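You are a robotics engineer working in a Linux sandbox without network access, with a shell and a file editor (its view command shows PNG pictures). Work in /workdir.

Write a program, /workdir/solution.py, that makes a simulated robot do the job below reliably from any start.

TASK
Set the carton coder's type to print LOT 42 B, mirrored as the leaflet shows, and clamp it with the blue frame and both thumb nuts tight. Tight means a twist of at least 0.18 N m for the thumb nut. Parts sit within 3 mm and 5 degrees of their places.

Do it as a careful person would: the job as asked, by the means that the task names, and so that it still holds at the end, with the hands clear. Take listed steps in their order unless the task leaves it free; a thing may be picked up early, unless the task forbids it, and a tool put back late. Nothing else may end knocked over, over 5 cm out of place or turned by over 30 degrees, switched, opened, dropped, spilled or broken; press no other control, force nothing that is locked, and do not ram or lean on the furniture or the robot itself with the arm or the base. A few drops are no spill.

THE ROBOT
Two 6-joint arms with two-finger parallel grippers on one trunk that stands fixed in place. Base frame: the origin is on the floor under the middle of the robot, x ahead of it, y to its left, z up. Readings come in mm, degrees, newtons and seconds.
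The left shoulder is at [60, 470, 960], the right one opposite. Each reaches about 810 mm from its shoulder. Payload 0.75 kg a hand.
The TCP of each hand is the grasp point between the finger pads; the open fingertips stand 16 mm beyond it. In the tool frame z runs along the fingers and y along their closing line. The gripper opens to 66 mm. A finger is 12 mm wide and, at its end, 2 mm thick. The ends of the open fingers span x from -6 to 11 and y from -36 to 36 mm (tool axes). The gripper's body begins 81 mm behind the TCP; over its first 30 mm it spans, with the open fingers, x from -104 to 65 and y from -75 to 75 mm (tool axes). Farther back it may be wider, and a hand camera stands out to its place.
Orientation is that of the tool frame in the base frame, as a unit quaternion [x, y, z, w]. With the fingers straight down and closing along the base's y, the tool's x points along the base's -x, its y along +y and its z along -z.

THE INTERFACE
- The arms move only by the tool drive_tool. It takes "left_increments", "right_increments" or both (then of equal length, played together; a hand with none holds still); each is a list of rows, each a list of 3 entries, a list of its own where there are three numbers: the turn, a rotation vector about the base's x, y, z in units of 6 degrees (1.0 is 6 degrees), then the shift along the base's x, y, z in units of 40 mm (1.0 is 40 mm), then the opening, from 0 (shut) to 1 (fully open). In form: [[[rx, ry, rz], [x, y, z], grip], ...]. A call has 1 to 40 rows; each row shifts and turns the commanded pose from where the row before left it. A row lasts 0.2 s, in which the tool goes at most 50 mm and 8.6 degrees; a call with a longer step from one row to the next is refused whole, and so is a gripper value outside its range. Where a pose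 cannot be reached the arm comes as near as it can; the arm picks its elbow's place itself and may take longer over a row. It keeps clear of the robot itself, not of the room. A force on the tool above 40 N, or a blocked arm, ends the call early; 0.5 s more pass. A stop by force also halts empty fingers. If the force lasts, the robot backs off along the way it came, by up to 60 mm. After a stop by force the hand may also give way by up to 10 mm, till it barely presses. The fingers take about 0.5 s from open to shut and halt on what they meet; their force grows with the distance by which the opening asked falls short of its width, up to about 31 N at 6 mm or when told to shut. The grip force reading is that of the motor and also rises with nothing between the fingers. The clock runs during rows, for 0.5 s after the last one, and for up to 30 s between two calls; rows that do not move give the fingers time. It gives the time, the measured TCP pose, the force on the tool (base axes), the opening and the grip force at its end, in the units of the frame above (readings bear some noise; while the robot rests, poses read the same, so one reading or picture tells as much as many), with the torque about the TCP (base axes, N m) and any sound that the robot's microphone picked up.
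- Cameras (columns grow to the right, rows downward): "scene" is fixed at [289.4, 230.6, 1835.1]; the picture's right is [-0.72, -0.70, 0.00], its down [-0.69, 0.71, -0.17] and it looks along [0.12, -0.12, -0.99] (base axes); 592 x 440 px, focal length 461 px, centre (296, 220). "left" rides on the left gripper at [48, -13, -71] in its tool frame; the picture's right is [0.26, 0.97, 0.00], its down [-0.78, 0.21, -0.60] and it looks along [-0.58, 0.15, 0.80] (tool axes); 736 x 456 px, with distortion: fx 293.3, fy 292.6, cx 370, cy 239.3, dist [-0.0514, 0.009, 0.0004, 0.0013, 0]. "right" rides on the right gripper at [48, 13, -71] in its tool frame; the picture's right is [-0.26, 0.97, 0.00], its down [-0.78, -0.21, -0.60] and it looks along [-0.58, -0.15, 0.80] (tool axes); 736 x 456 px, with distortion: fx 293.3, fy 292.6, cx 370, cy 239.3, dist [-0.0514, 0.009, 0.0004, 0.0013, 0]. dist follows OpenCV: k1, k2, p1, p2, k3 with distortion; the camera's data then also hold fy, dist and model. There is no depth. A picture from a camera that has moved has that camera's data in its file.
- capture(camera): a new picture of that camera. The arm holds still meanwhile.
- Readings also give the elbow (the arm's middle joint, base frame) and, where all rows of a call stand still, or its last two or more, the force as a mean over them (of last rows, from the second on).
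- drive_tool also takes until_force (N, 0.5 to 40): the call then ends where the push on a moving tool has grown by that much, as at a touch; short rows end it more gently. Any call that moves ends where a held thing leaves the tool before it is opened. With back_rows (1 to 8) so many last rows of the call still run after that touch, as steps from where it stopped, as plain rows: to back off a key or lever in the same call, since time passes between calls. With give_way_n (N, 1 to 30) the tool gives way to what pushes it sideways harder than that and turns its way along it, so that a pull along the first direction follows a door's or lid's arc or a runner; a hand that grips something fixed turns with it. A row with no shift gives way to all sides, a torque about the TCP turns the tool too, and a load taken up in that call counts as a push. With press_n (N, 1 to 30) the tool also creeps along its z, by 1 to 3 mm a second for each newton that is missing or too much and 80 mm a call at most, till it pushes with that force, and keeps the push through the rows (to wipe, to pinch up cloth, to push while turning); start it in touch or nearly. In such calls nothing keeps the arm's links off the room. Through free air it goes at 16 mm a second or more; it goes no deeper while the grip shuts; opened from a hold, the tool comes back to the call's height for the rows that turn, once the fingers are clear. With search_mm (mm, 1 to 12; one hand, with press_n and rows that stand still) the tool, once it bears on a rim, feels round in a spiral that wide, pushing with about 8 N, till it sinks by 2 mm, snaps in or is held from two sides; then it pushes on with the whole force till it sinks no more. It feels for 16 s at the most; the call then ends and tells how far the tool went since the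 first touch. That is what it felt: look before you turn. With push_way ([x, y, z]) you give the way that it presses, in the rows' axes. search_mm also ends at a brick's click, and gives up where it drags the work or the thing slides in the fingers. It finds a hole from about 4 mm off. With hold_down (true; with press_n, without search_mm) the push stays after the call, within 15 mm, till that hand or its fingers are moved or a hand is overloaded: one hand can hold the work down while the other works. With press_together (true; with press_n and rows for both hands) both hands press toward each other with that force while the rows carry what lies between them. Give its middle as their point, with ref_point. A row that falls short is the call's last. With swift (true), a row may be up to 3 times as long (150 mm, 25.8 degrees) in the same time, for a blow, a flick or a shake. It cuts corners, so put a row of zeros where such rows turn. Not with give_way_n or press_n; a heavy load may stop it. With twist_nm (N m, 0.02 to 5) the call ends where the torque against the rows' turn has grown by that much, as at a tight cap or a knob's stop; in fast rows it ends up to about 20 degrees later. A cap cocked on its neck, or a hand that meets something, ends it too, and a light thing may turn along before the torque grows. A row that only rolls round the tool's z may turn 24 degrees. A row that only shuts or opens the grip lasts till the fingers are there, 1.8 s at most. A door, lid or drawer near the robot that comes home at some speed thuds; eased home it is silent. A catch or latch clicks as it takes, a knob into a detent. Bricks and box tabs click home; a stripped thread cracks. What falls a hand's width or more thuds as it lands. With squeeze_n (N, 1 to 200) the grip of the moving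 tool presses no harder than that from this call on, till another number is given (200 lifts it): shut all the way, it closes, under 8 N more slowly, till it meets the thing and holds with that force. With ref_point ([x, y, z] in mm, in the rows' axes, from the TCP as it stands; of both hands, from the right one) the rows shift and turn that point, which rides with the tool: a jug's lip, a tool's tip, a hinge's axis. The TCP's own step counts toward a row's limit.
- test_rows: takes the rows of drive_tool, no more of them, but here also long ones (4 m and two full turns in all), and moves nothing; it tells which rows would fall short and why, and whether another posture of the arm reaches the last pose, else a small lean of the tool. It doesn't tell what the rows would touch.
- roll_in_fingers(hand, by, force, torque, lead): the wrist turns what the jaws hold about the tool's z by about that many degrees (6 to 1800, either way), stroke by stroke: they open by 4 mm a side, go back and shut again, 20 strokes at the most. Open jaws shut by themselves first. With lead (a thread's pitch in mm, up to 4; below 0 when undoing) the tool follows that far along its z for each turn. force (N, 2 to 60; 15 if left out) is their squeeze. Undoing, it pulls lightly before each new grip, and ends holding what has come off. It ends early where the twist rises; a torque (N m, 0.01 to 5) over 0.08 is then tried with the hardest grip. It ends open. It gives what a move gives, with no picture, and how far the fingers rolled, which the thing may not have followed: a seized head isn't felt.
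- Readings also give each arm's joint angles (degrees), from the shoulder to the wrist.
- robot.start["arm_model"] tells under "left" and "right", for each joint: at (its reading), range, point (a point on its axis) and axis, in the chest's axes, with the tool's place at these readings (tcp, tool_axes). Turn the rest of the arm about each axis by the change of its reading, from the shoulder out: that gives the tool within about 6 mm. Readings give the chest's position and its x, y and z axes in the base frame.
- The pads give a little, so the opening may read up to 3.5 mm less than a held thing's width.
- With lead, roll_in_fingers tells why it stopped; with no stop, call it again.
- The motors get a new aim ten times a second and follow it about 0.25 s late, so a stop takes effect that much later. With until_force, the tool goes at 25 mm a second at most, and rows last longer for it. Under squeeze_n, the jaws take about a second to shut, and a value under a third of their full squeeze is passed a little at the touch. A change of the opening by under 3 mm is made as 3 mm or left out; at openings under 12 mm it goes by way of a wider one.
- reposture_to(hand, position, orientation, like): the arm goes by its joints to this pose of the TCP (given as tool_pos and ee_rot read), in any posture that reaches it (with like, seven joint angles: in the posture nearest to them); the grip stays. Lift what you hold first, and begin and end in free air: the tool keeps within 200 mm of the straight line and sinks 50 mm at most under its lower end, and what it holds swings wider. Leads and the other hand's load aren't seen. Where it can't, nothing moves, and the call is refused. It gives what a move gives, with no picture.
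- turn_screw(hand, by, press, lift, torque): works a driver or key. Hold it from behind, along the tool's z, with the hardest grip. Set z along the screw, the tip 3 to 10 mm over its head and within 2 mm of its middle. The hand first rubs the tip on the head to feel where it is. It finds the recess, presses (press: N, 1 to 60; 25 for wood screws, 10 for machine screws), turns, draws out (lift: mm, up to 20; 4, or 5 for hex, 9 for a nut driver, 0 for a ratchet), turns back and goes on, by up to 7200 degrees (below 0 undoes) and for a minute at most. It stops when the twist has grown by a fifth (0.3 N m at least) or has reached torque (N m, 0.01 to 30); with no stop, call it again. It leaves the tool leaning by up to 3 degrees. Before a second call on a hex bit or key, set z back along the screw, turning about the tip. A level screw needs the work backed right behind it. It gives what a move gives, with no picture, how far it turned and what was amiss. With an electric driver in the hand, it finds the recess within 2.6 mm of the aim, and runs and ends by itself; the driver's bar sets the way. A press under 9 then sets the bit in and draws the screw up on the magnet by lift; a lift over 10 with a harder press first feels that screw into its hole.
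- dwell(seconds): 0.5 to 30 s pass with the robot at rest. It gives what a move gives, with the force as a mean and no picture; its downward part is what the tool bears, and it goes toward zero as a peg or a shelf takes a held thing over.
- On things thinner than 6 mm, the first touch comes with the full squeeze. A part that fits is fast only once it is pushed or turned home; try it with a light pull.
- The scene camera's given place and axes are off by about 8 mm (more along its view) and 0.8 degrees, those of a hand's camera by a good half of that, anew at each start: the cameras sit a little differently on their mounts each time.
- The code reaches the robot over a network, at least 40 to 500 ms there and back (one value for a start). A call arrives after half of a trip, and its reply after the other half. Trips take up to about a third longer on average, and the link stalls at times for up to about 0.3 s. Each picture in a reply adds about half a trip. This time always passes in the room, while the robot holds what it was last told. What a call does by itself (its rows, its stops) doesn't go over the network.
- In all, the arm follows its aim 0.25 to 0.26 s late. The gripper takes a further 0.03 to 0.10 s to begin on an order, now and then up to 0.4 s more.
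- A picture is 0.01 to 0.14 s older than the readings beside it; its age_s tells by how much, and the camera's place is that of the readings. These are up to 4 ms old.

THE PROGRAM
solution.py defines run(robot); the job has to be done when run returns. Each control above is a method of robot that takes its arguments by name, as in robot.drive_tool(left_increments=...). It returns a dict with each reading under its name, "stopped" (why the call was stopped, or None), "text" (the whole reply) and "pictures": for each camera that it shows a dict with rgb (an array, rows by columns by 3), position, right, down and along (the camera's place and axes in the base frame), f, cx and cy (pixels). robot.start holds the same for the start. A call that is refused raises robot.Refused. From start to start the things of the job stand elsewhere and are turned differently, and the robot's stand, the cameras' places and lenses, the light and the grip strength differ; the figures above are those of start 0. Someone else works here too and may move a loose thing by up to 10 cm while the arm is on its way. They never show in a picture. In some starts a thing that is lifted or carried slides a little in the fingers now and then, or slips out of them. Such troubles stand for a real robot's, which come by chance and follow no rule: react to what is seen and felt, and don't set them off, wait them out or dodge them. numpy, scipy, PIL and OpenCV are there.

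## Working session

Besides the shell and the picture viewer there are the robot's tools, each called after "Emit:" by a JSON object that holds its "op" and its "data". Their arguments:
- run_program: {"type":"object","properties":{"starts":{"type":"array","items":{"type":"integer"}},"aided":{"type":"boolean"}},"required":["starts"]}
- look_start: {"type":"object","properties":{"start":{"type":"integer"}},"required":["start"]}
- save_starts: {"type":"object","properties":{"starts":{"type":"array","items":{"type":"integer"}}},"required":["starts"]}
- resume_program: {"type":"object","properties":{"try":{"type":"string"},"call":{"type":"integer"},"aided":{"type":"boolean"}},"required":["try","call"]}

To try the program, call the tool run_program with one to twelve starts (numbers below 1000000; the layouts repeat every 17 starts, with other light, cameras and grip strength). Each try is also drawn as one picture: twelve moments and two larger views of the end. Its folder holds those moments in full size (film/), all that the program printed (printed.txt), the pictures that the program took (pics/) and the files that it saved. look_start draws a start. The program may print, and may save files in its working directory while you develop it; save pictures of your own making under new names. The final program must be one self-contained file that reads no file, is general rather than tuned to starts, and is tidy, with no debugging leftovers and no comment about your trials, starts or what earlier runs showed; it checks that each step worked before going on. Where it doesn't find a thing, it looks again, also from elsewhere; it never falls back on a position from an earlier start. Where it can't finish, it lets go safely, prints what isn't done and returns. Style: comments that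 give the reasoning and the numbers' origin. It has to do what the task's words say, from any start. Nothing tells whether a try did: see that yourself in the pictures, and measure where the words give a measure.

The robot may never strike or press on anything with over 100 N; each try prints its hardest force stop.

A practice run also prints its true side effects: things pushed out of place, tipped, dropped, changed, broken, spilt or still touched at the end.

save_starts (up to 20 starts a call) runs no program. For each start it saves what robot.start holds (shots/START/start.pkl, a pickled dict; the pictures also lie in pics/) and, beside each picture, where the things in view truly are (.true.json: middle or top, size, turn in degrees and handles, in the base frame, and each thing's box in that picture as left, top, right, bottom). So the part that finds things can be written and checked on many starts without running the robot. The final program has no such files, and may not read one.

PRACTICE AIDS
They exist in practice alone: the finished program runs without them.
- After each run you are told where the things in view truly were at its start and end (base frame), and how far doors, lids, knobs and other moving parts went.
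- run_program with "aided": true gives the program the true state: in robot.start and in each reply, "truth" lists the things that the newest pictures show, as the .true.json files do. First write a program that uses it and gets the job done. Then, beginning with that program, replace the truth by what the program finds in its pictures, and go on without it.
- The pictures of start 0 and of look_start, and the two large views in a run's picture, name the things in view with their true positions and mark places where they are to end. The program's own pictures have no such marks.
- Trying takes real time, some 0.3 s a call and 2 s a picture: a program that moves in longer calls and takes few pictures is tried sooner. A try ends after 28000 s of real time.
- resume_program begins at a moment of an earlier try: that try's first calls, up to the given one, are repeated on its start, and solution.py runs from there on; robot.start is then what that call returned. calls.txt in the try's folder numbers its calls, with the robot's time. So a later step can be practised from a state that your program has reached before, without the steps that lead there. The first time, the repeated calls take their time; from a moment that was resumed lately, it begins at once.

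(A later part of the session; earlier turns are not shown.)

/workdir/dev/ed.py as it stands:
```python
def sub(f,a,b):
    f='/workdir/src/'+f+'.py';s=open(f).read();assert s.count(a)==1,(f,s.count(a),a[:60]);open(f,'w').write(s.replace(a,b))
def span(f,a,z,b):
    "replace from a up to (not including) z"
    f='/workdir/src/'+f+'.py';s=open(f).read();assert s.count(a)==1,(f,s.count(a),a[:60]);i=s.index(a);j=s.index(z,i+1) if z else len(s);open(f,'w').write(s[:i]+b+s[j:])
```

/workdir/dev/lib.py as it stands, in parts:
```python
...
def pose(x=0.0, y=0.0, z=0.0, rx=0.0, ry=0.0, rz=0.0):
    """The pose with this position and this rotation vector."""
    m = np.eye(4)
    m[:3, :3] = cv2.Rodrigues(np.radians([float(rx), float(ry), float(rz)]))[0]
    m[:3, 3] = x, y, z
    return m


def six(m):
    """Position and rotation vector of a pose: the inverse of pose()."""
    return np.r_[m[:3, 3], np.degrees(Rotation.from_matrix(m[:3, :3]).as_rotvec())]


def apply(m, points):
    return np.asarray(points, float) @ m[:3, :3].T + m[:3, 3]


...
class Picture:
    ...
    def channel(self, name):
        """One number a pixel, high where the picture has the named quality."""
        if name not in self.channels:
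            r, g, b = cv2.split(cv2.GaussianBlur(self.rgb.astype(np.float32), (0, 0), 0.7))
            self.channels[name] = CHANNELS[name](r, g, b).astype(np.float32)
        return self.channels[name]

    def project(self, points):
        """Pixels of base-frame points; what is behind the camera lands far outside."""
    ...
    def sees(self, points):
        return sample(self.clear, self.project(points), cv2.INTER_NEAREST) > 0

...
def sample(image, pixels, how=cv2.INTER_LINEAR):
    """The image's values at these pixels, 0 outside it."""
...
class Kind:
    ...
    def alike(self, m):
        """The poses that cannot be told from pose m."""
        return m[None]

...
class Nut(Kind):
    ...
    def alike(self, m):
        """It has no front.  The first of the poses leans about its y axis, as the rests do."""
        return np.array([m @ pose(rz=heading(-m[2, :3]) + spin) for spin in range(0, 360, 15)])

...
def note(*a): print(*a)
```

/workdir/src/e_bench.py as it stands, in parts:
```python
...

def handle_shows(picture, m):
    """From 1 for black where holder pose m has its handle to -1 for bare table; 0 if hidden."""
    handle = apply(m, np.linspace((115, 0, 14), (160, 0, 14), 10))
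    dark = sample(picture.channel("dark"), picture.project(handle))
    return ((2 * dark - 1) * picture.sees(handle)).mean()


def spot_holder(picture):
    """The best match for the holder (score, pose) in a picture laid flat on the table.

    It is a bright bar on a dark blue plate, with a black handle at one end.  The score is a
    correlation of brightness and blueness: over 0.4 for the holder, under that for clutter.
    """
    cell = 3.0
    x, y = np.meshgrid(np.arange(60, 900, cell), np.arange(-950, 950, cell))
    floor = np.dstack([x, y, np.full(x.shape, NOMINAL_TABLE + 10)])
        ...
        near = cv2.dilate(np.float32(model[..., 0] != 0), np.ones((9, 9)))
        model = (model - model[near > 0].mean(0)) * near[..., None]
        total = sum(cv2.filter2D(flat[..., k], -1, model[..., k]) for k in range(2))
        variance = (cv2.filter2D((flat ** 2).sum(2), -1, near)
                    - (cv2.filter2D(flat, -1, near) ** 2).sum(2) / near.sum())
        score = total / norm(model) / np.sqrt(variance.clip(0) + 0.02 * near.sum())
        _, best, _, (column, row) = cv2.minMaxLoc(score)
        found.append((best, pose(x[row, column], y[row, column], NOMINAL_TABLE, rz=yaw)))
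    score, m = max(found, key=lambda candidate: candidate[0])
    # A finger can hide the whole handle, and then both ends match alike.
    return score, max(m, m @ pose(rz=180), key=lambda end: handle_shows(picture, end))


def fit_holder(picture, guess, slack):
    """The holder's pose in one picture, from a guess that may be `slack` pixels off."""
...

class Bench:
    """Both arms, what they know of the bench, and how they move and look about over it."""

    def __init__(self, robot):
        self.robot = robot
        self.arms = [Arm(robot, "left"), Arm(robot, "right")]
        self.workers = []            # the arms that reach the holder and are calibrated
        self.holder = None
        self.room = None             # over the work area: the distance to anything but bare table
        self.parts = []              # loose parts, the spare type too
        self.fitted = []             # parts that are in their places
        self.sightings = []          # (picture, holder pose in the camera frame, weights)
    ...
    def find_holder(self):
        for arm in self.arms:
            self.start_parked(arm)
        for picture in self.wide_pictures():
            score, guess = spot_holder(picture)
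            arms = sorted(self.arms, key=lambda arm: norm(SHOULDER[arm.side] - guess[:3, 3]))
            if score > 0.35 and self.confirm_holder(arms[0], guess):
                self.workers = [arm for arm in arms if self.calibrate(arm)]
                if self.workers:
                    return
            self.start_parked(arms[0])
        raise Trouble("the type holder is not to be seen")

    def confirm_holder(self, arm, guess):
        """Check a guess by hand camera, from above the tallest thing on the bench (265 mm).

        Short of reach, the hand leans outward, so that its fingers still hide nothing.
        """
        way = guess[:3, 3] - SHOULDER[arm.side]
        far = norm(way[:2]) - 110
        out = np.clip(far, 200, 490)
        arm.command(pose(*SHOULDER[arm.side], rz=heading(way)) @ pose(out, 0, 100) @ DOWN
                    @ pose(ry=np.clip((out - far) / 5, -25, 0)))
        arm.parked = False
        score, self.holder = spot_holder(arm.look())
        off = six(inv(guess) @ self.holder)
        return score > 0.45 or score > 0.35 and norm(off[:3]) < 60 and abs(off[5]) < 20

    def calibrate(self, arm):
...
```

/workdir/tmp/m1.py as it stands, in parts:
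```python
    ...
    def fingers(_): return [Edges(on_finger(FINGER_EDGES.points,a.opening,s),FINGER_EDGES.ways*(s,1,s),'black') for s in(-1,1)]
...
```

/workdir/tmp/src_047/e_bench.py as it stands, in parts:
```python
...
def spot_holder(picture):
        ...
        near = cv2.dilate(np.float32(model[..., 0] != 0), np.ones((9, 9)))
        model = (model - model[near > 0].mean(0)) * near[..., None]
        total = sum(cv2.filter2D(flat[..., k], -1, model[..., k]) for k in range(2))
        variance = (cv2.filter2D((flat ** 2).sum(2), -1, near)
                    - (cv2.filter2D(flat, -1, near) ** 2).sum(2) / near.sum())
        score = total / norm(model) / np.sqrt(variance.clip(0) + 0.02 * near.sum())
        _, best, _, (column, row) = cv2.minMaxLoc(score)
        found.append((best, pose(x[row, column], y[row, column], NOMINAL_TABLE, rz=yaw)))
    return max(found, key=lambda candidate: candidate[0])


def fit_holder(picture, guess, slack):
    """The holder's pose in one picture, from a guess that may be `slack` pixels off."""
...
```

```bash
cd /workdir && grep -n "sighting" src/*.py; cat src/f_hand.py
```

```text
src/e_bench.py:98:        self.sightings = []          # (picture, holder pose in the camera frame, weights)
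src/e_bench.py:267:                self.add_sighting(picture, found)
src/e_bench.py:271:    def add_sighting(self, picture, found):
src/e_bench.py:276:        self.sightings.append((picture, inv(picture.camera) @ found.pose,
src/e_bench.py:278:        arms = [arm for arm in self.arms if any(p.arm is arm for p, _, _ in self.sightings)]
src/e_bench.py:290:                    (p.reading, m, w) for p, m, w in self.sightings if p.arm is arm)))
src/e_bench.py:300:        for p, _, _ in self.sightings:
src/g_job.py:395:        job.survey(pictures=[picture for picture, _, _ in job.sightings], depth=170)
# ---------------------------------------------------------------- picking and carrying

HOVER = 32.0         # height of a last look: the fingertips just clear a standing block
PLAY = 13.0          # the jaws open by this much more than the part is wide
EMPTY = 8.0          # jaws that shut farther hold nothing: the narrowest part is 12 mm
SIGHT = 28.0         # the camera sees the pads at this angle to the fingers
REGRIP = 2.0         # what putting a part down and taking it anew costs, in units of strain
HANDY = 430.0        # this far from its shoulder a hand can point down and lean every way


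def awkwardness(tools):
    """The cost of a leaning hand, and of a flat view, which measures a part badly."""
    slant, sight = 180 - lean(tools), 180 - lean(tools @ pose(ry=-SIGHT))
    return (slant / 55) ** 2 + ((sight - 45).clip(0) / 35) ** 2


class Handler(Bench):
    """Picks parts up and carries them, putting them down on the way where one grip won't do."""

    def __init__(self, robot):
        super().__init__(robot)
        self.failures = []           # tool poses at which something went wrong
        self.focus = None            # the part being worked on

    def grip_costs(self, part, poses):
        """How awkward each grip is with the part at each pose: an array (poses, arms, grips)."""
        kind, others = part.kind, self.obstacles(without=[part])
        costs = np.full((len(poses), len(self.workers), len(kind.grips)), np.inf, np.float32)
        for g, grip in enumerate(kind.grips):
            tools = poses @ grip
            # The hand leans by 60 degrees at most, and the jaws close within 30 of level.
            possible = (lean(tools) > 119) & (abs(tools[:, 2, 1]) < 0.49)
            if not possible.any():
                continue
            tools = tools[possible]
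            # The frame is so thin that the fingertips are meant to touch what it lies on.
            gaps = clearance(raised(tools, 4 * (kind is FRAME)), kind.widths[g] + PLAY, others)
            cost = np.where(gaps > 0, 2 * (1 - gaps.clip(0, 6) / 6) ** 2, np.inf)
            cost += awkwardness(tools) + kind.risks[g]
            for failure in self.failures:    # whatever the cause was, another grip may avoid it
                apart = tools - failure
                cost += 1.5 * ((norm(apart[:, :2, 3], axis=1) < 20)
                               & (norm(apart[:, :3, :3], axis=(1, 2)) < 0.5))
            for a, arm in enumerate(self.workers):
                reach = strain(arm, tools) + strain(arm, raised(tools, HOVER))
                costs[possible, a, g] = cost + reach
        return costs

    def resting_places(self, part):
        """Poses in which the part could be put down on bare table, with 16 mm all round it.

        Few strips are wide enough for the frame, so its rows are close; and as a nut fits
        between its corners, its sides are checked every 20 mm.
        """
        rests = part.kind.rests[:1] if lean(part.pose) < 30 else part.kind.rests
        step, scales = (15, np.linspace(1, 0, 5)) if part.kind is FRAME else (45, [1])
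        local = np.array([pose(x, y, rz=yaw) @ rest
                          for x in range(-360, 181, 45) for y in range(-180, 91, step)
                          for rest in rests for yaw in range(0, 360, 30)])
        rim = np.vstack([part.kind.corners * (scale, 1, 1) for scale in scales])
        rims = rim @ np.swapaxes(local[:, :3, :3], 1, 2) + local[:, None, :3, 3]
        others = self.obstacles(without=[part])[1:]          # all but the table
        room = np.minimum(sample(self.room, (rims[..., :2] - WORK_AREA[0]) / 2),
                          distance(apply(self.holder, rims), others))
        return self.holder @ local[room.min(1) > 16]

    def brink(self, places):
        """A toll of up to 2 on places from which a part might roll off the bench."""
        edge = ((inv(self.holder) @ places)[:, :2, 3] - WORK_AREA[0]).min(1)
        return 2 * (1 - edge / 120).clip(0) ** 2

    def plan(self, part, final):
        """The cheapest way to get the part into one of the final grips (costs by arm and grip).

        Returns the arm (None if there is no way), its grip, and the tool pose to put the
        part down at (None if that grip is a final one).
        """
        poses = part.kind.alike(part.pose)
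        takings = self.grip_costs(part, poses)
        taking = takings.min(0)
        for a, arm in enumerate(self.workers):
            if arm.held:
                taking[:] = np.inf
                taking[a, arm.grip_index] = 0
        direct = np.where(upright(part.pose), final, np.inf)     # else stand it up first
        indirect = np.full(final.shape, np.inf)
        if (taking + direct).min() > REGRIP:
            places = self.resting_places(part)
            there = self.grip_costs(part, places)
            finishing = np.where(upright(places)[:, None, None], final, np.inf)
            # A part that is let go leaning by up to 22 degrees falls onto its rest by itself.
            family, tilt = np.divmod(np.arange(len(part.kind.grips)), len(TILTS))
            steps = np.arange(-3, 4)[:, None]
            nearby = family * len(TILTS) + (tilt + steps).clip(0, len(TILTS) - 1)
            leaning = there[..., nearby] + np.float32(0.15 * steps ** 2)
            for _ in range(3):               # up to three stopovers
                rest = (there + np.minimum(finishing, indirect)).min((1, 2), initial=np.inf)
                detours = leaning.min(2) + REGRIP + (rest + self.brink(places))[:, None, None]
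                indirect = detours.min(0, initial=np.inf)
        onward = np.minimum(direct, indirect)
        total = taking + onward
        a, g = np.unravel_index(total.argmin(), total.shape)
        note("plan", part.kind.name, self.workers[a].side, g // len(TILTS), TILTS[g % len(TILTS)], taking[a, g], onward[a, g], final.min())
        if np.isinf(total[a, g]):
            return None, None, None
        part.pose = poses[takings[:, a, g].argmin()]
        if onward[a, g] == direct[a, g]:
            return self.workers[a], g, None
        place = detours[:, a, g].argmin()
        release = nearby[leaning[place, a, :, g].argmin(), g]
        return self.workers[a], g, places[place] @ part.kind.grips[release]

    def fetch(self, part, final):
        """Get the part into one of the final grips.  Returns the arm that holds it."""
        self.focus = part
        for _ in range(6):
            arm, grip, stopover = self.plan(part, final)
            if arm is None:
                self.free_hands()
                if np.isinf(self.grip_costs(part, part.kind.alike(part.pose)).min()):
                    self.draw_nearer(part)
                self.survey()        # there may be more room by now
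                break
            if not arm.held:
                self.pick(arm, part, grip)
            if stopover is None:
                return arm
            doubtful = part.kind is NUT or not upright(part.pose)        # a nut topples and rolls
            self.put_down(arm, stopover)
            if doubtful and not arm.held:
                self.read_anew(part, arm.look())
        raise Trouble(f"the {part.kind.name} does not come into a grip that fits it")

    def draw_nearer(self, part):
        """Pinch a part that no square grip reaches, never mind how, and move it within reach."""
        others, own = self.obstacles(without=[part]), [obstacle(part.pose, part.kind.corners)]
        low = lowest(part.kind, part.pose) + 5
        tools = np.array([grip_at((*part.middle[:2], low + abs(tilt) / 7), azimuth, tilt)
                          for azimuth in range(0, 360, 10) for tilt in TILTS[abs(TILTS) <= 60]])
        openings = np.arange(36, 67, 6)      # the narrowest that fits is the most nearly square
        fits = [np.where((clearance(tools, wide, own) > 3) & (clearance(tools, wide, others) > 0),
                         wide / 10, np.inf) for wide in openings]
        costs = np.array([fits + strain(arm, tools) + awkwardness(tools) for arm in self.workers])
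        spots = self.resting_places(part)[:, :3, 3]
        if np.isinf(costs.min()) or not len(spots):
            raise Trouble(f"no hand gets at the {part.kind.name}")
        a, o, t = np.unravel_index(costs.argmin(), costs.shape)
        arm, tool = self.workers[a], tools[t]
        ends = np.array([shifted(tool, (spot - part.middle) * (1, 1, 0)) for spot in spots])
        out = norm((spots - SHOULDER[arm.side])[:, :2], axis=1)
        costs = (strain(arm, ends) + abs(out - HANDY) / 50 + norm(spots - part.middle, axis=1) / 200
                 - clearance(ends, FULL_OPENING, others[1:]).clip(None, 20) / 4)
        note("draw nearer", part.kind.name, arm.side, openings[o], 180 - lean(tool), ends[costs.argmin(), :3, 3])
        arm.grip = openings[o] / FULL_OPENING
        self.travel(arm, raised(tool, HOVER + 10))
        arm.settle(raised(tool, 24), 2.5)
        arm.line(tool, 0.2, free=False)
        for opening in range(openings[o] - 3, -1, -3):       # slowly, as the jaws will turn it
            arm.set_opening(opening)
        arm.held, arm.hold = part, inv(arm.tool) @ part.pose
        arm.line(raised(arm.tool, HOVER), 0.3)
        self.put_down(arm, ends[costs.argmin()], look=False)

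    def read_anew(self, part, picture):
        """See how a part has come to rest, and that it is the one it was taken for."""
        others = self.fitted + [other for other in self.parts if other is not part]
        alike = list(BLOCKS.values()) if part.kind.stuff == "brass" else [part.kind]
        seen, _ = self.examine(alike, self.under(part), [picture], others)
        if seen and seen.kind is not part.kind and not upright(seen.pose):
            seen, _ = self.examine([part.kind], self.under(seen), [picture], others)
        if not seen or seen.kind is not part.kind or seen.score < 0.6:
            self.survey()
            raise Trouble(f"the {part.kind.name} is not where it was put")
        part.pose = seen.pose

    def measure(self, part, picture, slack=8, least=0.58):
        """Update a part's pose from a near picture, which shows its place better than its lean.

        It may be `slack` mm off, and at `least` this share of its edges has to show.
        """
        _, pixel = likeness(part.kind, part.pose, picture, slack)
        guess = shifted(part.pose, picture.on_level(pixel, part.middle[2])[0] - part.middle)
        found = max((fit(part.edges, m, [picture], (2, 2, 1, 1, 1, 3), (8, 4, 2))
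                     for m in (guess, part.pose)), key=lambda f: f.count)
        note("PIC", "measure", picture, part.middle, 40 + 50 * (part.kind is FRAME), [(part.kind.edges, found.pose)])
        note("measure", part.kind.name, found.share, found.count, six(inv(part.pose) @ found.pose))
        if found.share < least or found.count < 25:
            raise Trouble(f"the {part.kind.name} is not where it was")
        part.pose = found.pose
        rest = part.kind.settled(part.pose, self.table)
        if lean(inv(rest) @ part.pose) < 4.5:
            part.pose = shifted(rest, part.middle - apply(rest, part.kind.middle))

    def pick(self, arm, part, index):
        """Look at the part from just above its grip, as it may have been moved, and take it."""
        grip, width = part.kind.grips[index], part.kind.widths[index]
        arm.grip = 1.0
        self.travel(arm, raised(part.pose @ grip, HOVER + 10))
        self.measure(part, arm.look())
        target = part.pose @ grip
        arm.grip = (width + PLAY) / FULL_OPENING
        arm.line(raised(target, 18))
        arm.settle(raised(target, 18), 2.5)
        arm.line(target, 0.2, free=part.kind is not FRAME)
        note("at grip", arm.miss(target))
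        if part.kind is not FRAME:
            arm.settle(target, 1.6)
        arm.shut_on(part.kind.name, width)
        note("shut", arm.miss(target), arm.opening, width)
        # The jaws centre and square the part; along the pads it stays where it was.
        x, _, z, _, pitch, _ = six(pose(*-PAD) @ inv(arm.tool) @ target @ pose(*PAD))
        arm.held, arm.hold = part, pose(*PAD) @ pose(x, 0, z, ry=pitch) @ pose(*-PAD) @ inv(grip)
        arm.grip_index = index
        arm.line(raised(arm.tool, HOVER), 0.3)
        self.check_hold(arm, arm.look())

    @staticmethod
    def check_hold(arm, picture):
        """Measure how the part sits in the fingers, as it may have slid.

        A shift across the camera's line of sight shows plainly.  Depth and pitch do not,
        so they change only if that makes the fit clearly better.
        """
        def best_fit(depth, pitch):
            model, spread = moved(arm.held.edges, local), (1.5, 0.5, depth, 0.2, pitch, 0.2)
            return max((fit(model, pads, [picture], spread, (10, 5, 3, 2), pads @ pose(slide))
                        for slide in (0, -4, 4)), key=lambda f: f.share)

        kind, pads = arm.held.kind, arm.tool @ pose(*PAD, ry=-SIGHT)
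        local = inv(pads) @ arm.tool @ arm.hold
        found, free = best_fit(0.2, 0.2), best_fit(1, 2)
        note("hold", kind.name, found.share, six(inv(pads) @ found.pose)[[0, 2, 4]], free.share, six(inv(pads) @ free.pose)[[0, 2, 4]])
        if free.share > found.share + 0.12:
            found = free
        note("PIC", "hold", picture, pads[:3, 3], 30, [(kind.edges, found.pose @ local), (kind.edges, pads @ local)])
        if arm.opening < EMPTY or found.share < 0.45:
            raise Trouble(f"the {kind.name} is not in the fingers as it was gripped")
        arm.hold = inv(arm.tool) @ found.pose @ local

    @staticmethod
    def let_go(arm, rest):
        """Open and lift the hand; `rest` is the pose in which the part is expected to stay."""
        arm.relax()
        arm.held.pose, arm.held = rest, None
        arm.set_opening(arm.opening + PLAY)
        arm.line(raised(arm.tool, HOVER), 0.3)

    def put_down(self, arm, tool, look=True):
        """Set the held part on the table with a push of 1 N; keep it if the place is taken."""
        part = arm.held
        self.travel(arm, raised(tool, 36))
        if look:
            self.check_hold(arm, arm.look())
        tool = raised(tool, self.table - lowest(part.kind, tool @ arm.hold))
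        arm.line(raised(tool, -4), 0.2, free=False)
        note("put down", arm.miss(tool))
        if look and arm.miss(tool)[2] > 6:       # something is there: strike the place off
            cell = (apply(inv(self.holder) @ tool, PAD)[:2] - WORK_AREA[0]) / 2
            cv2.circle(self.room, tuple(map(int, cell)), 25, 0, -1)
            arm.line(raised(arm.tool, HOVER), 0.3)
        else:
            self.let_go(arm, part.kind.settled(arm.tool @ arm.hold, self.table))

    def put_aside(self, arm):
        """Put the held part down on the nearest free place."""
        places = raised(self.resting_places(arm.held), 4)        # the fingertips may touch first
        tools = places @ inv(arm.hold)
        gaps = clearance(tools, arm.opening + PLAY, self.obstacles(without=[arm.held]))
        way = norm((tools - arm.tool) / (2, 2, 2, 200), axis=(1, 2))     # 1: 90 degrees or 200 mm
        costs = (strain(arm, tools) + awkwardness(tools) + self.brink(tools)
                 - gaps.clip(None, 8) / 4 + way)
        if not np.isfinite(costs).any():
            raise Trouble(f"there is no room to put the {arm.held.kind.name} down")
        self.put_down(arm, tools[costs.argmin()], look=False)

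    def free_hands(self):
        """Put down what the hands hold, and lift them out of the work."""
        for arm in self.workers:
            if arm.held and arm.opening > EMPTY:
                self.put_aside(arm)
            elif arm.held:
                self.let_go(arm, arm.tool @ arm.hold)
            elif arm.tool[2, 3] < self.table + 100:
                arm.relax()
                arm.set_opening(arm.opening + (PLAY if arm.grip == 0 else 0))
                arm.line(raised(arm.tool, HOVER), 0.3)

    def withdraw(self):
        """End with both hands empty and well clear of the bench."""
        try:
            self.free_hands()
            for arm in self.workers:
                self.park(arm)
        except Trouble as trouble:
            print(f"The hands are not clear: {trouble}")
```

```bash
cd /workdir && cat src/g_job.py
```

```text
# ---------------------------------------------------------------- turning a nut

TIGHT = 0.21                 # the task's 0.18 N m, and 0.03 for the noise of the reading
SEATED = 0.15                # a free nut takes under 0.1 N m
PITCH = 1.0                  # the studs are M6
FREE_TURNS = 5.6             # a nut comes down on the frame after six turns or a little more


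class Spanner:
    """One hand at one nut, which it turns stroke by stroke round the stud's axis."""

    def __init__(self, arm, nut, grip, yaw, longest):
        self.arm, self.nut, self.grip, self.yaw, self.longest = arm, nut, grip, yaw, longest
        self.angle = 0               # where in its stroke the hand is

    def place(self, angle):
        return pose(*self.nut.pose[:3, 3], rz=self.yaw - angle)

    def arc(self, end, step, press=0):
        """The joint path from the hand's present angle to another."""
        angles = np.linspace(self.angle, end, 1 + max(1, round(abs(end - self.angle) / step)))
        self.angle = end
        places = raised([self.place(angle) for angle in angles], -press)
        return inverse(self.arm.side, places @ self.grip)

    def stroke(self, start, length, **limit):
        """Take hold, turn clockwise and let go.  Returns whether the limit on twist was met."""
        arm, resisted = self.arm, False
        arm.follow(np.vstack([arm.joints, self.arc(start, 5)]))
        arm.settle(self.place(start) @ self.grip, 3)
        arm.shut_on(NUT.name, NUT.width)
        try:
            if length > 25:          # 4 mm too deep is 1 N, which starts the thread
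                path = np.vstack([arm.joints, self.arc(start + length, 5, press=4)])
                arm.follow(path, free=False, **limit)
            else:
                arm.wring(self.arc(start + length, 3), **limit)
        except Resisted:
            self.angle = start + length / 2
            self.angle -= six(inv(self.place(self.angle)) @ arm.tool @ inv(self.grip))[5]
            resisted = True
        before = self.nut.turns
        self.nut.turns += (self.angle - start) / 360
        self.nut.pose = raised(self.nut.pose, PITCH * (min(before, 6) - min(self.nut.turns, 6)))
        note("TRU", arm, self.place(self.angle), inv(self.grip), 360 * self.nut.turns, limit.get("twist_nm", 0), int(resisted), round(self.angle - start))
        arm.set_opening(NUT.width + PLAY)
        return resisted

    def run_down(self):
        """Turn until the nut resists twice in a row.

        Fingers that slip far roll off the nut, so the strokes are short where it may resist.
        """
        resisted = 0
        while resisted < 2 and self.nut.turns < 7.5:
            free = 0 if resisted else 360 * (FREE_TURNS - self.nut.turns)
            length = np.clip(free, 24, self.longest)
            resisted = resisted + 1 if self.stroke(0, length, twist_nm=SEATED) else 0

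    def wring(self, rounds):
        """Twist as hard as the fingers hold, from three places between the 12 knurls."""
        for start in (0, 6, 12) * rounds:
            self.stroke(start, 18)

    def tighten(self):
        """Returns whether the nut has stood the twist that makes it tight."""
        self.run_down()
        self.wring(3)                # the frame bends, so the nut yields for up to 90 degrees more
        for start in (0, 6, 0, 6):
            stood = self.stroke(start, 24, twist_nm=TIGHT)
            self.wring(2)            # after a stop the wrist swings back, which may loosen the nut
            if stood:
                return True
        return False


# ---------------------------------------------------------------- the job

# Blocks and frame have the play to go in leaning sideways, which gives up to 44 mm more reach.
ROLLS = (0, -4, 4, -8, 8, -12, 12)


class Job(Handler):
    """The leaflet's steps: the four blocks, the frame, then each nut put on and tightened."""

    def __init__(self, robot):
        super().__init__(robot)
        self.tight = []              # the nuts that are known to be tight

    def undone(self):
        return ([f"the {kind.name} is not in its place" for kind in ORDER[len(self.fitted):]]
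                + ["a nut is not tight"] * (2 - len(self.tight)))

    def work(self):
        """Take step after step.  After a trouble, free the hands, look again and go on."""
        troubles = 0
        while self.undone():
            note("STATE", self, len(self.fitted), troubles)
            try:
                if troubles:
                    self.recover()
                self.next_step()
                troubles = 0
            except Trouble as trouble:
                note("TROUBLE", trouble)
                troubles += 1
                self.failures += [arm.tool for arm in self.workers if not arm.parked]
                if troubles > 9 or len(self.failures) > 30:
                    raise
                print(f"Trying again: {trouble}")

    def next_step(self):
        if self.fitted and self.fitted[-1].kind is NUT and self.fitted[-1] not in self.tight:
            self.focus = self.fitted[-1]
            self.tighten(self.focus)
        else:
            kind = ORDER[len(self.fitted)]
            self.focus = self.wanted(kind)
            step = {FRAME: self.set_frame, NUT: self.set_nut}.get(kind, self.set_block)
            step(self.focus)

    def wanted(self, kind):
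        """The loose part of this kind nearest the holder, sought again if none is known."""
        if not any(part.kind is kind for part in self.parts):
            self.survey()
        known = [part for part in self.parts if part.kind is kind]
        if not known:
            raise Trouble(f"the {kind.name} is not to be seen")
        return min(known, key=lambda part: norm(part.middle - self.holder[:3, 3]))

    def recover(self):
        """Free the hands and look at what is now where the trouble was."""
        self.free_hands()
        misplaced = self.first_misplaced([])
        while misplaced:             # it has to be set anew, and so has all that came after it
            first = self.fitted.index(misplaced)
            self.fitted, self.parts = self.fitted[:first], self.parts + self.fitted[first:]
            self.survey(misplaced.middle)
            misplaced = self.first_misplaced([])
        if self.focus in self.parts:
            self.survey(self.focus.middle)

    # ---- putting parts in their places

    def sight_holder(self, arm, picture):
        """Where this picture has the holder: the calibration's last error drops out."""
        for part in self.fitted + [Part(arm.held.kind, arm.tool @ arm.hold, 1)]:
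            for solid in part.kind.solids:
                picture.hide(apply(part.pose, solid), 4)
        found = fit(pocket_edges, self.holder, [picture], (2, 2, 1.5, 0.4, 0.4, 0.6), (8, 5, 3, 2))
        note("PIC", "sight", picture, arm.tool[:3, 3], 65, [(pocket_edges, found.pose)])
        note("sight", found.share, found.count, six(inv(self.holder) @ found.pose))
        return found.pose if found.count > 15 else self.holder

    def hover(self, arm, place):
        """Bring the held part to a pose in the holder's frame and see how things really stand."""
        self.travel(arm, self.holder @ place @ inv(arm.hold))
        picture = arm.look()
        self.check_hold(arm, picture)
        return self.sight_holder(arm, picture)

    @staticmethod
    def seat(arm, goal, depth):
        """Lower the held part by `depth` to its goal; if it lands on a rim, stir it till it drops.

        The arm gives 4 mm a newton, so aiming a few millimetres too deep is a light push.
        The spiral's turns are 0.6 mm apart, which is less than any part's play.
        """
        def tool(x, y, z, yaw=0):
            return shifted(goal @ pose(rz=yaw), (x, y, z)) @ inv(arm.hold)

        arm.line(tool(0, 0, depth + 4), 0.3, free=False)
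        arm.line(tool(0, 0, depth - 6), 0.1, free=False)
        for half_turn in range(14):
            level = (arm.tool @ arm.hold)[2, 3] - goal[2, 3]
            note("seat", six(inv(goal) @ arm.tool @ arm.hold), arm.opening)
            if level < depth / 2:        # from there it drops home, should the fingers hold it up
                arm.line(tool(0, 0, -5), 0.15, free=False)
                note("seat", six(inv(goal) @ arm.tool @ arm.hold), arm.opening)
                return norm(arm.miss(tool(0, 0, 0))[:2]) < 6     # else it went down beside a stud
            level -= 1 + max(depth - level - 1, 0)               # where it sinks, follow it
            t = half_turn + np.linspace(0, 1, 12)
            spiral = [tool(r * np.cos(a), r * np.sin(a), level, 0.3 * r * np.sin(1.4 * a))
                      for r, a in zip(1 + 0.3 * t, np.pi * t)]
            arm.follow(inverse(arm.side, np.array(spiral)) + arm.pressing(1.2), 0.04, free=False)
        return False

    def bring(self, part, places, tolls=0):
        """Fetch a part for the handiest of these places (holder frame): the arm, and which one.

        Whatever a mishap has left on the holder is cleared away first.
        """
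        for other in self.parts:
            x, y, _ = abs(apply(inv(self.holder), other.middle))
            if other is not part and x < STUD_X - 15 and y < 20:
                any_grip = np.zeros((len(self.workers), len(other.kind.grips)))
                self.put_aside(self.fetch(other, any_grip))
        costs = self.grip_costs(part, self.holder @ places) + tolls
        if np.isinf(costs.min()):
            raise Trouble(f"no hand reaches the place of the {part.kind.name}")
        arm = self.fetch(part, costs.min(0))
        note("STATE", self, part.kind.name)
        return arm, costs[:, self.workers.index(arm), arm.grip_index].argmin()

    def set_block(self, part):
        """Stand a block in the pocket 4 mm behind the row and slide it up toward the handle."""
        half = part.kind.length / 2
        home = POCKET_END - sum(other.kind.length for other in self.fitted) - half
        if self.lies_at(part, (home, 0, FLOOR)) and self.holder[:3, 0] @ part.pose[:3, 0] > 0.98:
            return self.count_in(part, pose(home, 0, FLOOR), [])
        if self.row_end() + POCKET_END < 12:         # less room than any block needs
            self.make_room()
        arm, entry, end = self.bring_block(part, home)
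        # The last block has no such room: it closes up the row and goes down along its neighbour.
        goal = entry @ pose(max(0, 2.1 + half - POCKET_END - entry[0, 3]))
        note("entry", entry[0, 3], end[0, 3], home, lean(entry), goal[0, 3])
        for _ in range(3):
            holder = self.hover(arm, raised(entry, FACE_Z + 6))
            arm.line(holder @ raised(entry, RIM - FLOOR + 6) @ inv(arm.hold), 0.3)
            if self.seat(arm, holder @ goal, RIM - FLOOR):
                return self.slide_up(arm, holder, end, home)
        raise Trouble(f"the {part.kind.name} does not go into the pocket")

    def along_row(self, part):
        return (inv(self.holder) @ part.pose)[0, 3]

    def row_end(self):
        return min([POCKET_END] + [self.along_row(part) - part.kind.length / 2
                                   for part in self.fitted])

    def row_pushed_to(self, end):
        """Note where the blocks are now that something has come up to this place in the pocket."""
        for part in reversed(self.fitted):
            x = max(self.along_row(part), end + part.kind.length / 2)
            part.pose = self.holder @ pose(x, 0, FLOOR)
            end += part.kind.length

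    def bring_block(self, part, home):
        """Fetch a block: the arm, and the poses at which it enters the pocket and is left.

        Where the arm is short of reach, the block stays at a stop that leaves 23 mm for the
        next one, which then pushes it on.  As a last resort it stays where it went in; only
        there, away from the row, can it be held by its ends instead of its 18 mm flanks.
        """
        half = part.kind.length / 2
        touch = min(home, self.row_end() - half)
        stops = np.minimum(home, np.array([np.inf, 23, 4]) + half - POCKET_END)
        ends = np.array([pose(stop, 0, FLOOR, rx=roll) for stop in stops for roll in ROLLS])
        entries = np.array([end @ pose(min(touch - end[0, 3], 0) - 4) for end in ends])
        pushing = self.holder @ ends[:, None] @ pose(4) @ part.kind.grips
        flanks = np.where(part.kind.widths == 18, 0, np.inf)
        tolls = (np.stack([strain(arm, pushing) for arm in self.workers], 1)
                 + np.repeat([flanks, flanks + 0.3, 4 + flanks.clip(0, 1)], len(ROLLS), 0)[:, None]
                 + lean(ends)[:, None, None] / 5)
        arm, choice = self.bring(part, entries, tolls)
        return arm, entries[choice], ends[choice]

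    def slide_up(self, arm, holder, end, home):
        """Push the held block, and the row before it, along the pocket with 1 to 2 N."""
        level = (inv(holder) @ arm.tool @ arm.hold)[2, 3] - FLOOR
        for beyond, lift in (4, -2), (5, 2), (7, -3):        # a short lift frees a wedged block
            aim = holder @ shifted(end, (beyond, 0, level + lift))
            arm.line(aim @ inv(arm.hold), 0.1, free=False)
            reached = min((inv(holder) @ arm.tool @ arm.hold)[0, 3], home)
            note("pushed", six(inv(holder @ end) @ arm.tool @ arm.hold))
            if lift < 0 and reached > end[0, 3] - 1.5:       # the row has 1.6 mm of play
                break
        self.row_pushed_to(reached + arm.held.kind.length / 2)
        self.leave(arm, pose(reached, 0, FLOOR))

    def make_room(self):
        """Push the row up with the back of the shut fingers, which can lean in from the side.

        They are 7 mm thick where they meet a block's top, and start 4 mm short of it.
        """
        closed = POCKET_END - sum(part.kind.length for part in self.fitted)
        leans = np.array([grip_at((0, 0, FLOOR + 18), azimuth, tilt)
                          for azimuth in (90, 270) for tilt in TILTS[abs(TILTS) <= 60]])
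        starts, ends = (self.holder @ pose(x) @ leans for x in (self.row_end() - 11, closed - 3))
        costs = np.array([sum(strain(arm, tools) for tools in (raised(starts, HOVER), starts, ends))
                          for arm in self.workers]) + awkwardness(starts)
        if np.isinf(costs.min()):
            raise Trouble("no hand can push the row up")
        a, t = np.unravel_index(costs.argmin(), costs.shape)
        arm = self.workers[a]
        arm.grip = 0.0
        self.travel(arm, raised(starts[t], HOVER))
        arm.settle(starts[t], 2)
        arm.line(ends[t], 0.1, free=False)
        note("made room", arm.side, 180 - lean(ends[t]), arm.miss(ends[t]) @ self.holder[:3, :3])
        arm.line(raised(starts[t], HOVER), 0.3)
        self.row_pushed_to(closed)
        self.inspect([])

    def set_frame(self, part):
        """Lay the frame on the blocks' flanges; it fits either way round."""
        home = pose(0, 0, FLOOR + FOOT)
        if self.lies_at(part, home[:3, 3]):
            return self.count_in(part, home, [])
        places = home @ [pose(rz=yaw) @ pose(rx=roll) for yaw in (0, 180) for roll in ROLLS]
        arm, choice = self.bring(part, places, lean(places)[:, None, None] / 5)
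        self.slip_over_studs(arm, places[choice])

    def set_nut(self, part):
        """Stand a nut on the plain tip of a free stud."""
        studs = [x for x in (STUD_X, -STUD_X)
                 if not any(self.lies_at(nut, (x, 0)) for nut in self.tight)]
        for x in studs:
            for nut in self.parts:
                if nut.kind is NUT and self.lies_at(nut, (x, 0)):        # it was left or fell there
                    return self.count_in(nut, pose(x, 0, nut.pose[2, 3] - self.table), [])
        places = np.array([pose(studs[0], 0, THREAD_START, rz=yaw) for yaw in range(0, 360, 15)])
        arm, choice = self.bring(part, places)
        self.slip_over_studs(arm, places[choice])

    def lies_at(self, part, point):
        """Whether a part was seen upright at a point, or over one, in the holder's frame."""
        seen = (inv(self.holder) @ part.pose)[:len(point), 3]
        return norm(seen - point) < 4 and lean(part.pose) < 15

    def slip_over_studs(self, arm, place):
        depth = STUD_TOP - place[2, 3]
        for _ in range(3):
            goal = self.hover(arm, raised(place, depth + 11)) @ place
            # Where nothing bears the part, the hand goes all the 5 mm that it aims too deep.
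            if self.seat(arm, goal, depth) and (arm.tool @ arm.hold - goal)[2, 3] > -3.8:
                return self.leave(arm, pose(*place[:3, 3], rz=heading(place[:, 0])))
        raise Trouble(f"the {arm.held.kind.name} does not go over the stud")

    def leave(self, arm, place):
        part = arm.held
        self.let_go(arm, self.holder @ place)
        self.count_in(part, place, [arm.look()])

    def count_in(self, part, place, pictures):
        part.pose = self.holder @ place
        self.parts.remove(part)
        self.fitted.append(part)
        self.inspect(pictures)

    def inspect(self, pictures):
        misplaced = self.first_misplaced(pictures)
        if misplaced:
            raise Trouble(f"the {misplaced.kind.name} does not sit in its place")

    def first_misplaced(self, pictures):
        """Check the parts that nothing holds down yet; in doubt, with a second pair of views."""
        for part in self.fitted:
            loose = part.kind.stuff == self.fitted[-1].kind.stuff and part not in self.tight
            if loose and not (self.sits(part, pictures) or self.sits(part, [])):
                return part
        return None

    # ---- tightening

    def spanner_for(self, nut):
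        """The arm, grip, first heading and length of stroke that turn a nut with most ease."""
        yaws, spans = np.arange(0, -360, -15), (2, 3, 4, 6, 8, 12)       # 30 to 180 degrees
        places = np.array([pose(*nut.pose[:2, 3], self.table + THREAD_END, rz=yaw) for yaw in yaws])
        costs = self.grip_costs(nut, places)[..., :len(TILTS)]           # only the deep grips
        tools = places[:, None] @ NUT.grips[:len(TILTS)]
        joints = np.stack([inverse(arm.side, tools) for arm in self.workers], 1)
        costs[abs(np.roll(joints, -1, 0) - joints).max(-1) > 60] = np.inf    # a joint's range ends
        strokes = np.array([np.max([np.roll(costs, -k, 0) for k in range(span + 1)], 0) + 3 / span
                            for span in spans]) + (TILTS / 40) ** 2
        if np.isinf(strokes.min()):
            raise Trouble("no hand can turn the nut")
        span, first, a, g = np.unravel_index(strokes.argmin(), strokes.shape)
        note("strokes", self.workers[a].side, TILTS[g], 15 * spans[span], strokes.min())
        return Spanner(self.workers[a], nut, NUT.grips[g], yaws[first], 15 * spans[span])

    def tighten(self, nut):
        spanner = self.spanner_for(nut)
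        arm, level = spanner.arm, nut.pose[2, 3]
        arm.grip = 1.0
        self.travel(arm, raised(spanner.place(0), HOVER + 10) @ spanner.grip)
        self.measure(nut, arm.look(), slack=3, least=0.42)       # it is as dark as the nest
        nut.pose = pose(*nut.pose[:2, 3], level)
        arm.grip = (NUT.width + PLAY) / FULL_OPENING
        arm.settle(spanner.place(0) @ spanner.grip, 1.6)
        proven = spanner.tighten()
        arm.line(raised(arm.tool, HOVER), 0.3)
        nut.pose[2, 3] = self.table + THREAD_END
        self.inspect([arm.look()])
        if not proven:
            print("A nut is as tight as the fingers can turn it, but its twist is not proven.")
        self.tight.append(nut)


def run(robot):
    job = Job(robot)
    try:
        job.find_holder()
        # The calibration's pictures already show much of the bench, up to the packing slips.
        job.survey(pictures=[picture for picture, _, _ in job.sightings], depth=170)
        job.work()
    except Exception as trouble:         # whatever went wrong, the hands still have to let go
        note("CRASH" * (not isinstance(trouble, Trouble)), "GIVE UP", __import__("traceback").format_exc())
        print(f"Giving up: {trouble}.  Not done: {', '.join(job.undone())}.")
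    note("STATE", job, "end", job.undone())
    job.withdraw()
```

```bash
cd /workdir && cat > tmp/e.py <<'EOF'
import sys;sys.path.insert(0,'dev')
from ed import *
span('e_bench','def handle_shows(picture, m):','def spot_holder','')
sub('e_bench','''    score, m = max(found, key=lambda candidate: candidate[0])
    # A finger can hide the whole handle, and then both ends match alike.
    return score, max(m, m @ pose(rz=180), key=lambda end: handle_shows(picture, end))


def fit_holder''','''    return max(found, key=lambda candidate: candidate[0])


def fit_holder''')
sub('e_bench','''

class Bench:
''','''

def right_way_round(holder, pictures):
    """Of a holder pose and its reverse, the one that has the black handle where it is seen."""
    def blackness(m):
        handle = apply(m, np.linspace((115, 0, 14), (160, 0, 14), 10))
        return sum((sample(p.channel("dark"), p.project(handle)) - 0.5) @ p.sees(handle)
                   for p in pictures)

    note("handle", blackness(holder), blackness(holder @ pose(rz=180)))
    return max(holder, holder @ pose(rz=180), key=blackness)


class Bench:
''')
sub('e_bench','''                if self.workers:
                    return
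''','''                if self.workers:
                    self.holder = right_way_round(self.holder, [p for p, _, _ in self.sightings])
                    return
''')
sub('e_bench','''        off = six(inv(guess) @ self.holder)
        return score > 0.45 or score > 0.35 and norm(off[:3]) < 60 and abs(off[5]) < 20
''','''        off = inv(guess) @ self.holder
        agreed = norm(off[:3, 3]) < 60 and abs(off[0, 0]) > 0.94         # within 20 degrees
        if agreed and off[0, 0] < 0:         # with the handle behind a finger, both ends look alike
            self.holder = self.holder @ pose(rz=180)
        return score > (0.35 if agreed else 0.45)
''')
sub('e_bench','''        Short of reach, the hand leans outward, so that its fingers still hide nothing.
''','''        Short of reach, the hand leans outward to keep the holder between its fingers.
''')
EOF
python3 tmp/e.py && python3 build.py dev && grep -n "def confirm_holder" -A22 src/e_bench.py
```

```text
226:    def confirm_holder(self, arm, guess):
227-        """Check a guess by hand camera, from above the tallest thing on the bench (265 mm).
228-
229-        Short of reach, the hand leans outward to keep the holder between its fingers.
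230-        """
231-        way = guess[:3, 3] - SHOULDER[arm.side]
232-        far = norm(way[:2]) - 110
233-        out = np.clip(far, 200, 490)
234-        arm.command(pose(*SHOULDER[arm.side], rz=heading(way)) @ pose(out, 0, 100) @ DOWN
235-                    @ pose(ry=np.clip((out - far) / 5, -25, 0)))
236-        arm.parked = False
237-        score, self.holder = spot_holder(arm.look())
238-        off = inv(guess) @ self.holder
239-        agreed = norm(off[:3, 3]) < 60 and abs(off[0, 0]) > 0.94         # within 20 degrees
240-        if agreed and off[0, 0] < 0:         # with the handle behind a finger, both ends look alike
241-            self.holder = self.holder @ pose(rz=180)
242-        return score > (0.35 if agreed else 0.45)
243-
244-    def calibrate(self, arm):
245-        """Look at the holder from very different postures and work out the arm's errors.
246-
247-        Each good view gives six numbers; seven of them pin the 16 unknowns down well.
248-        """
```

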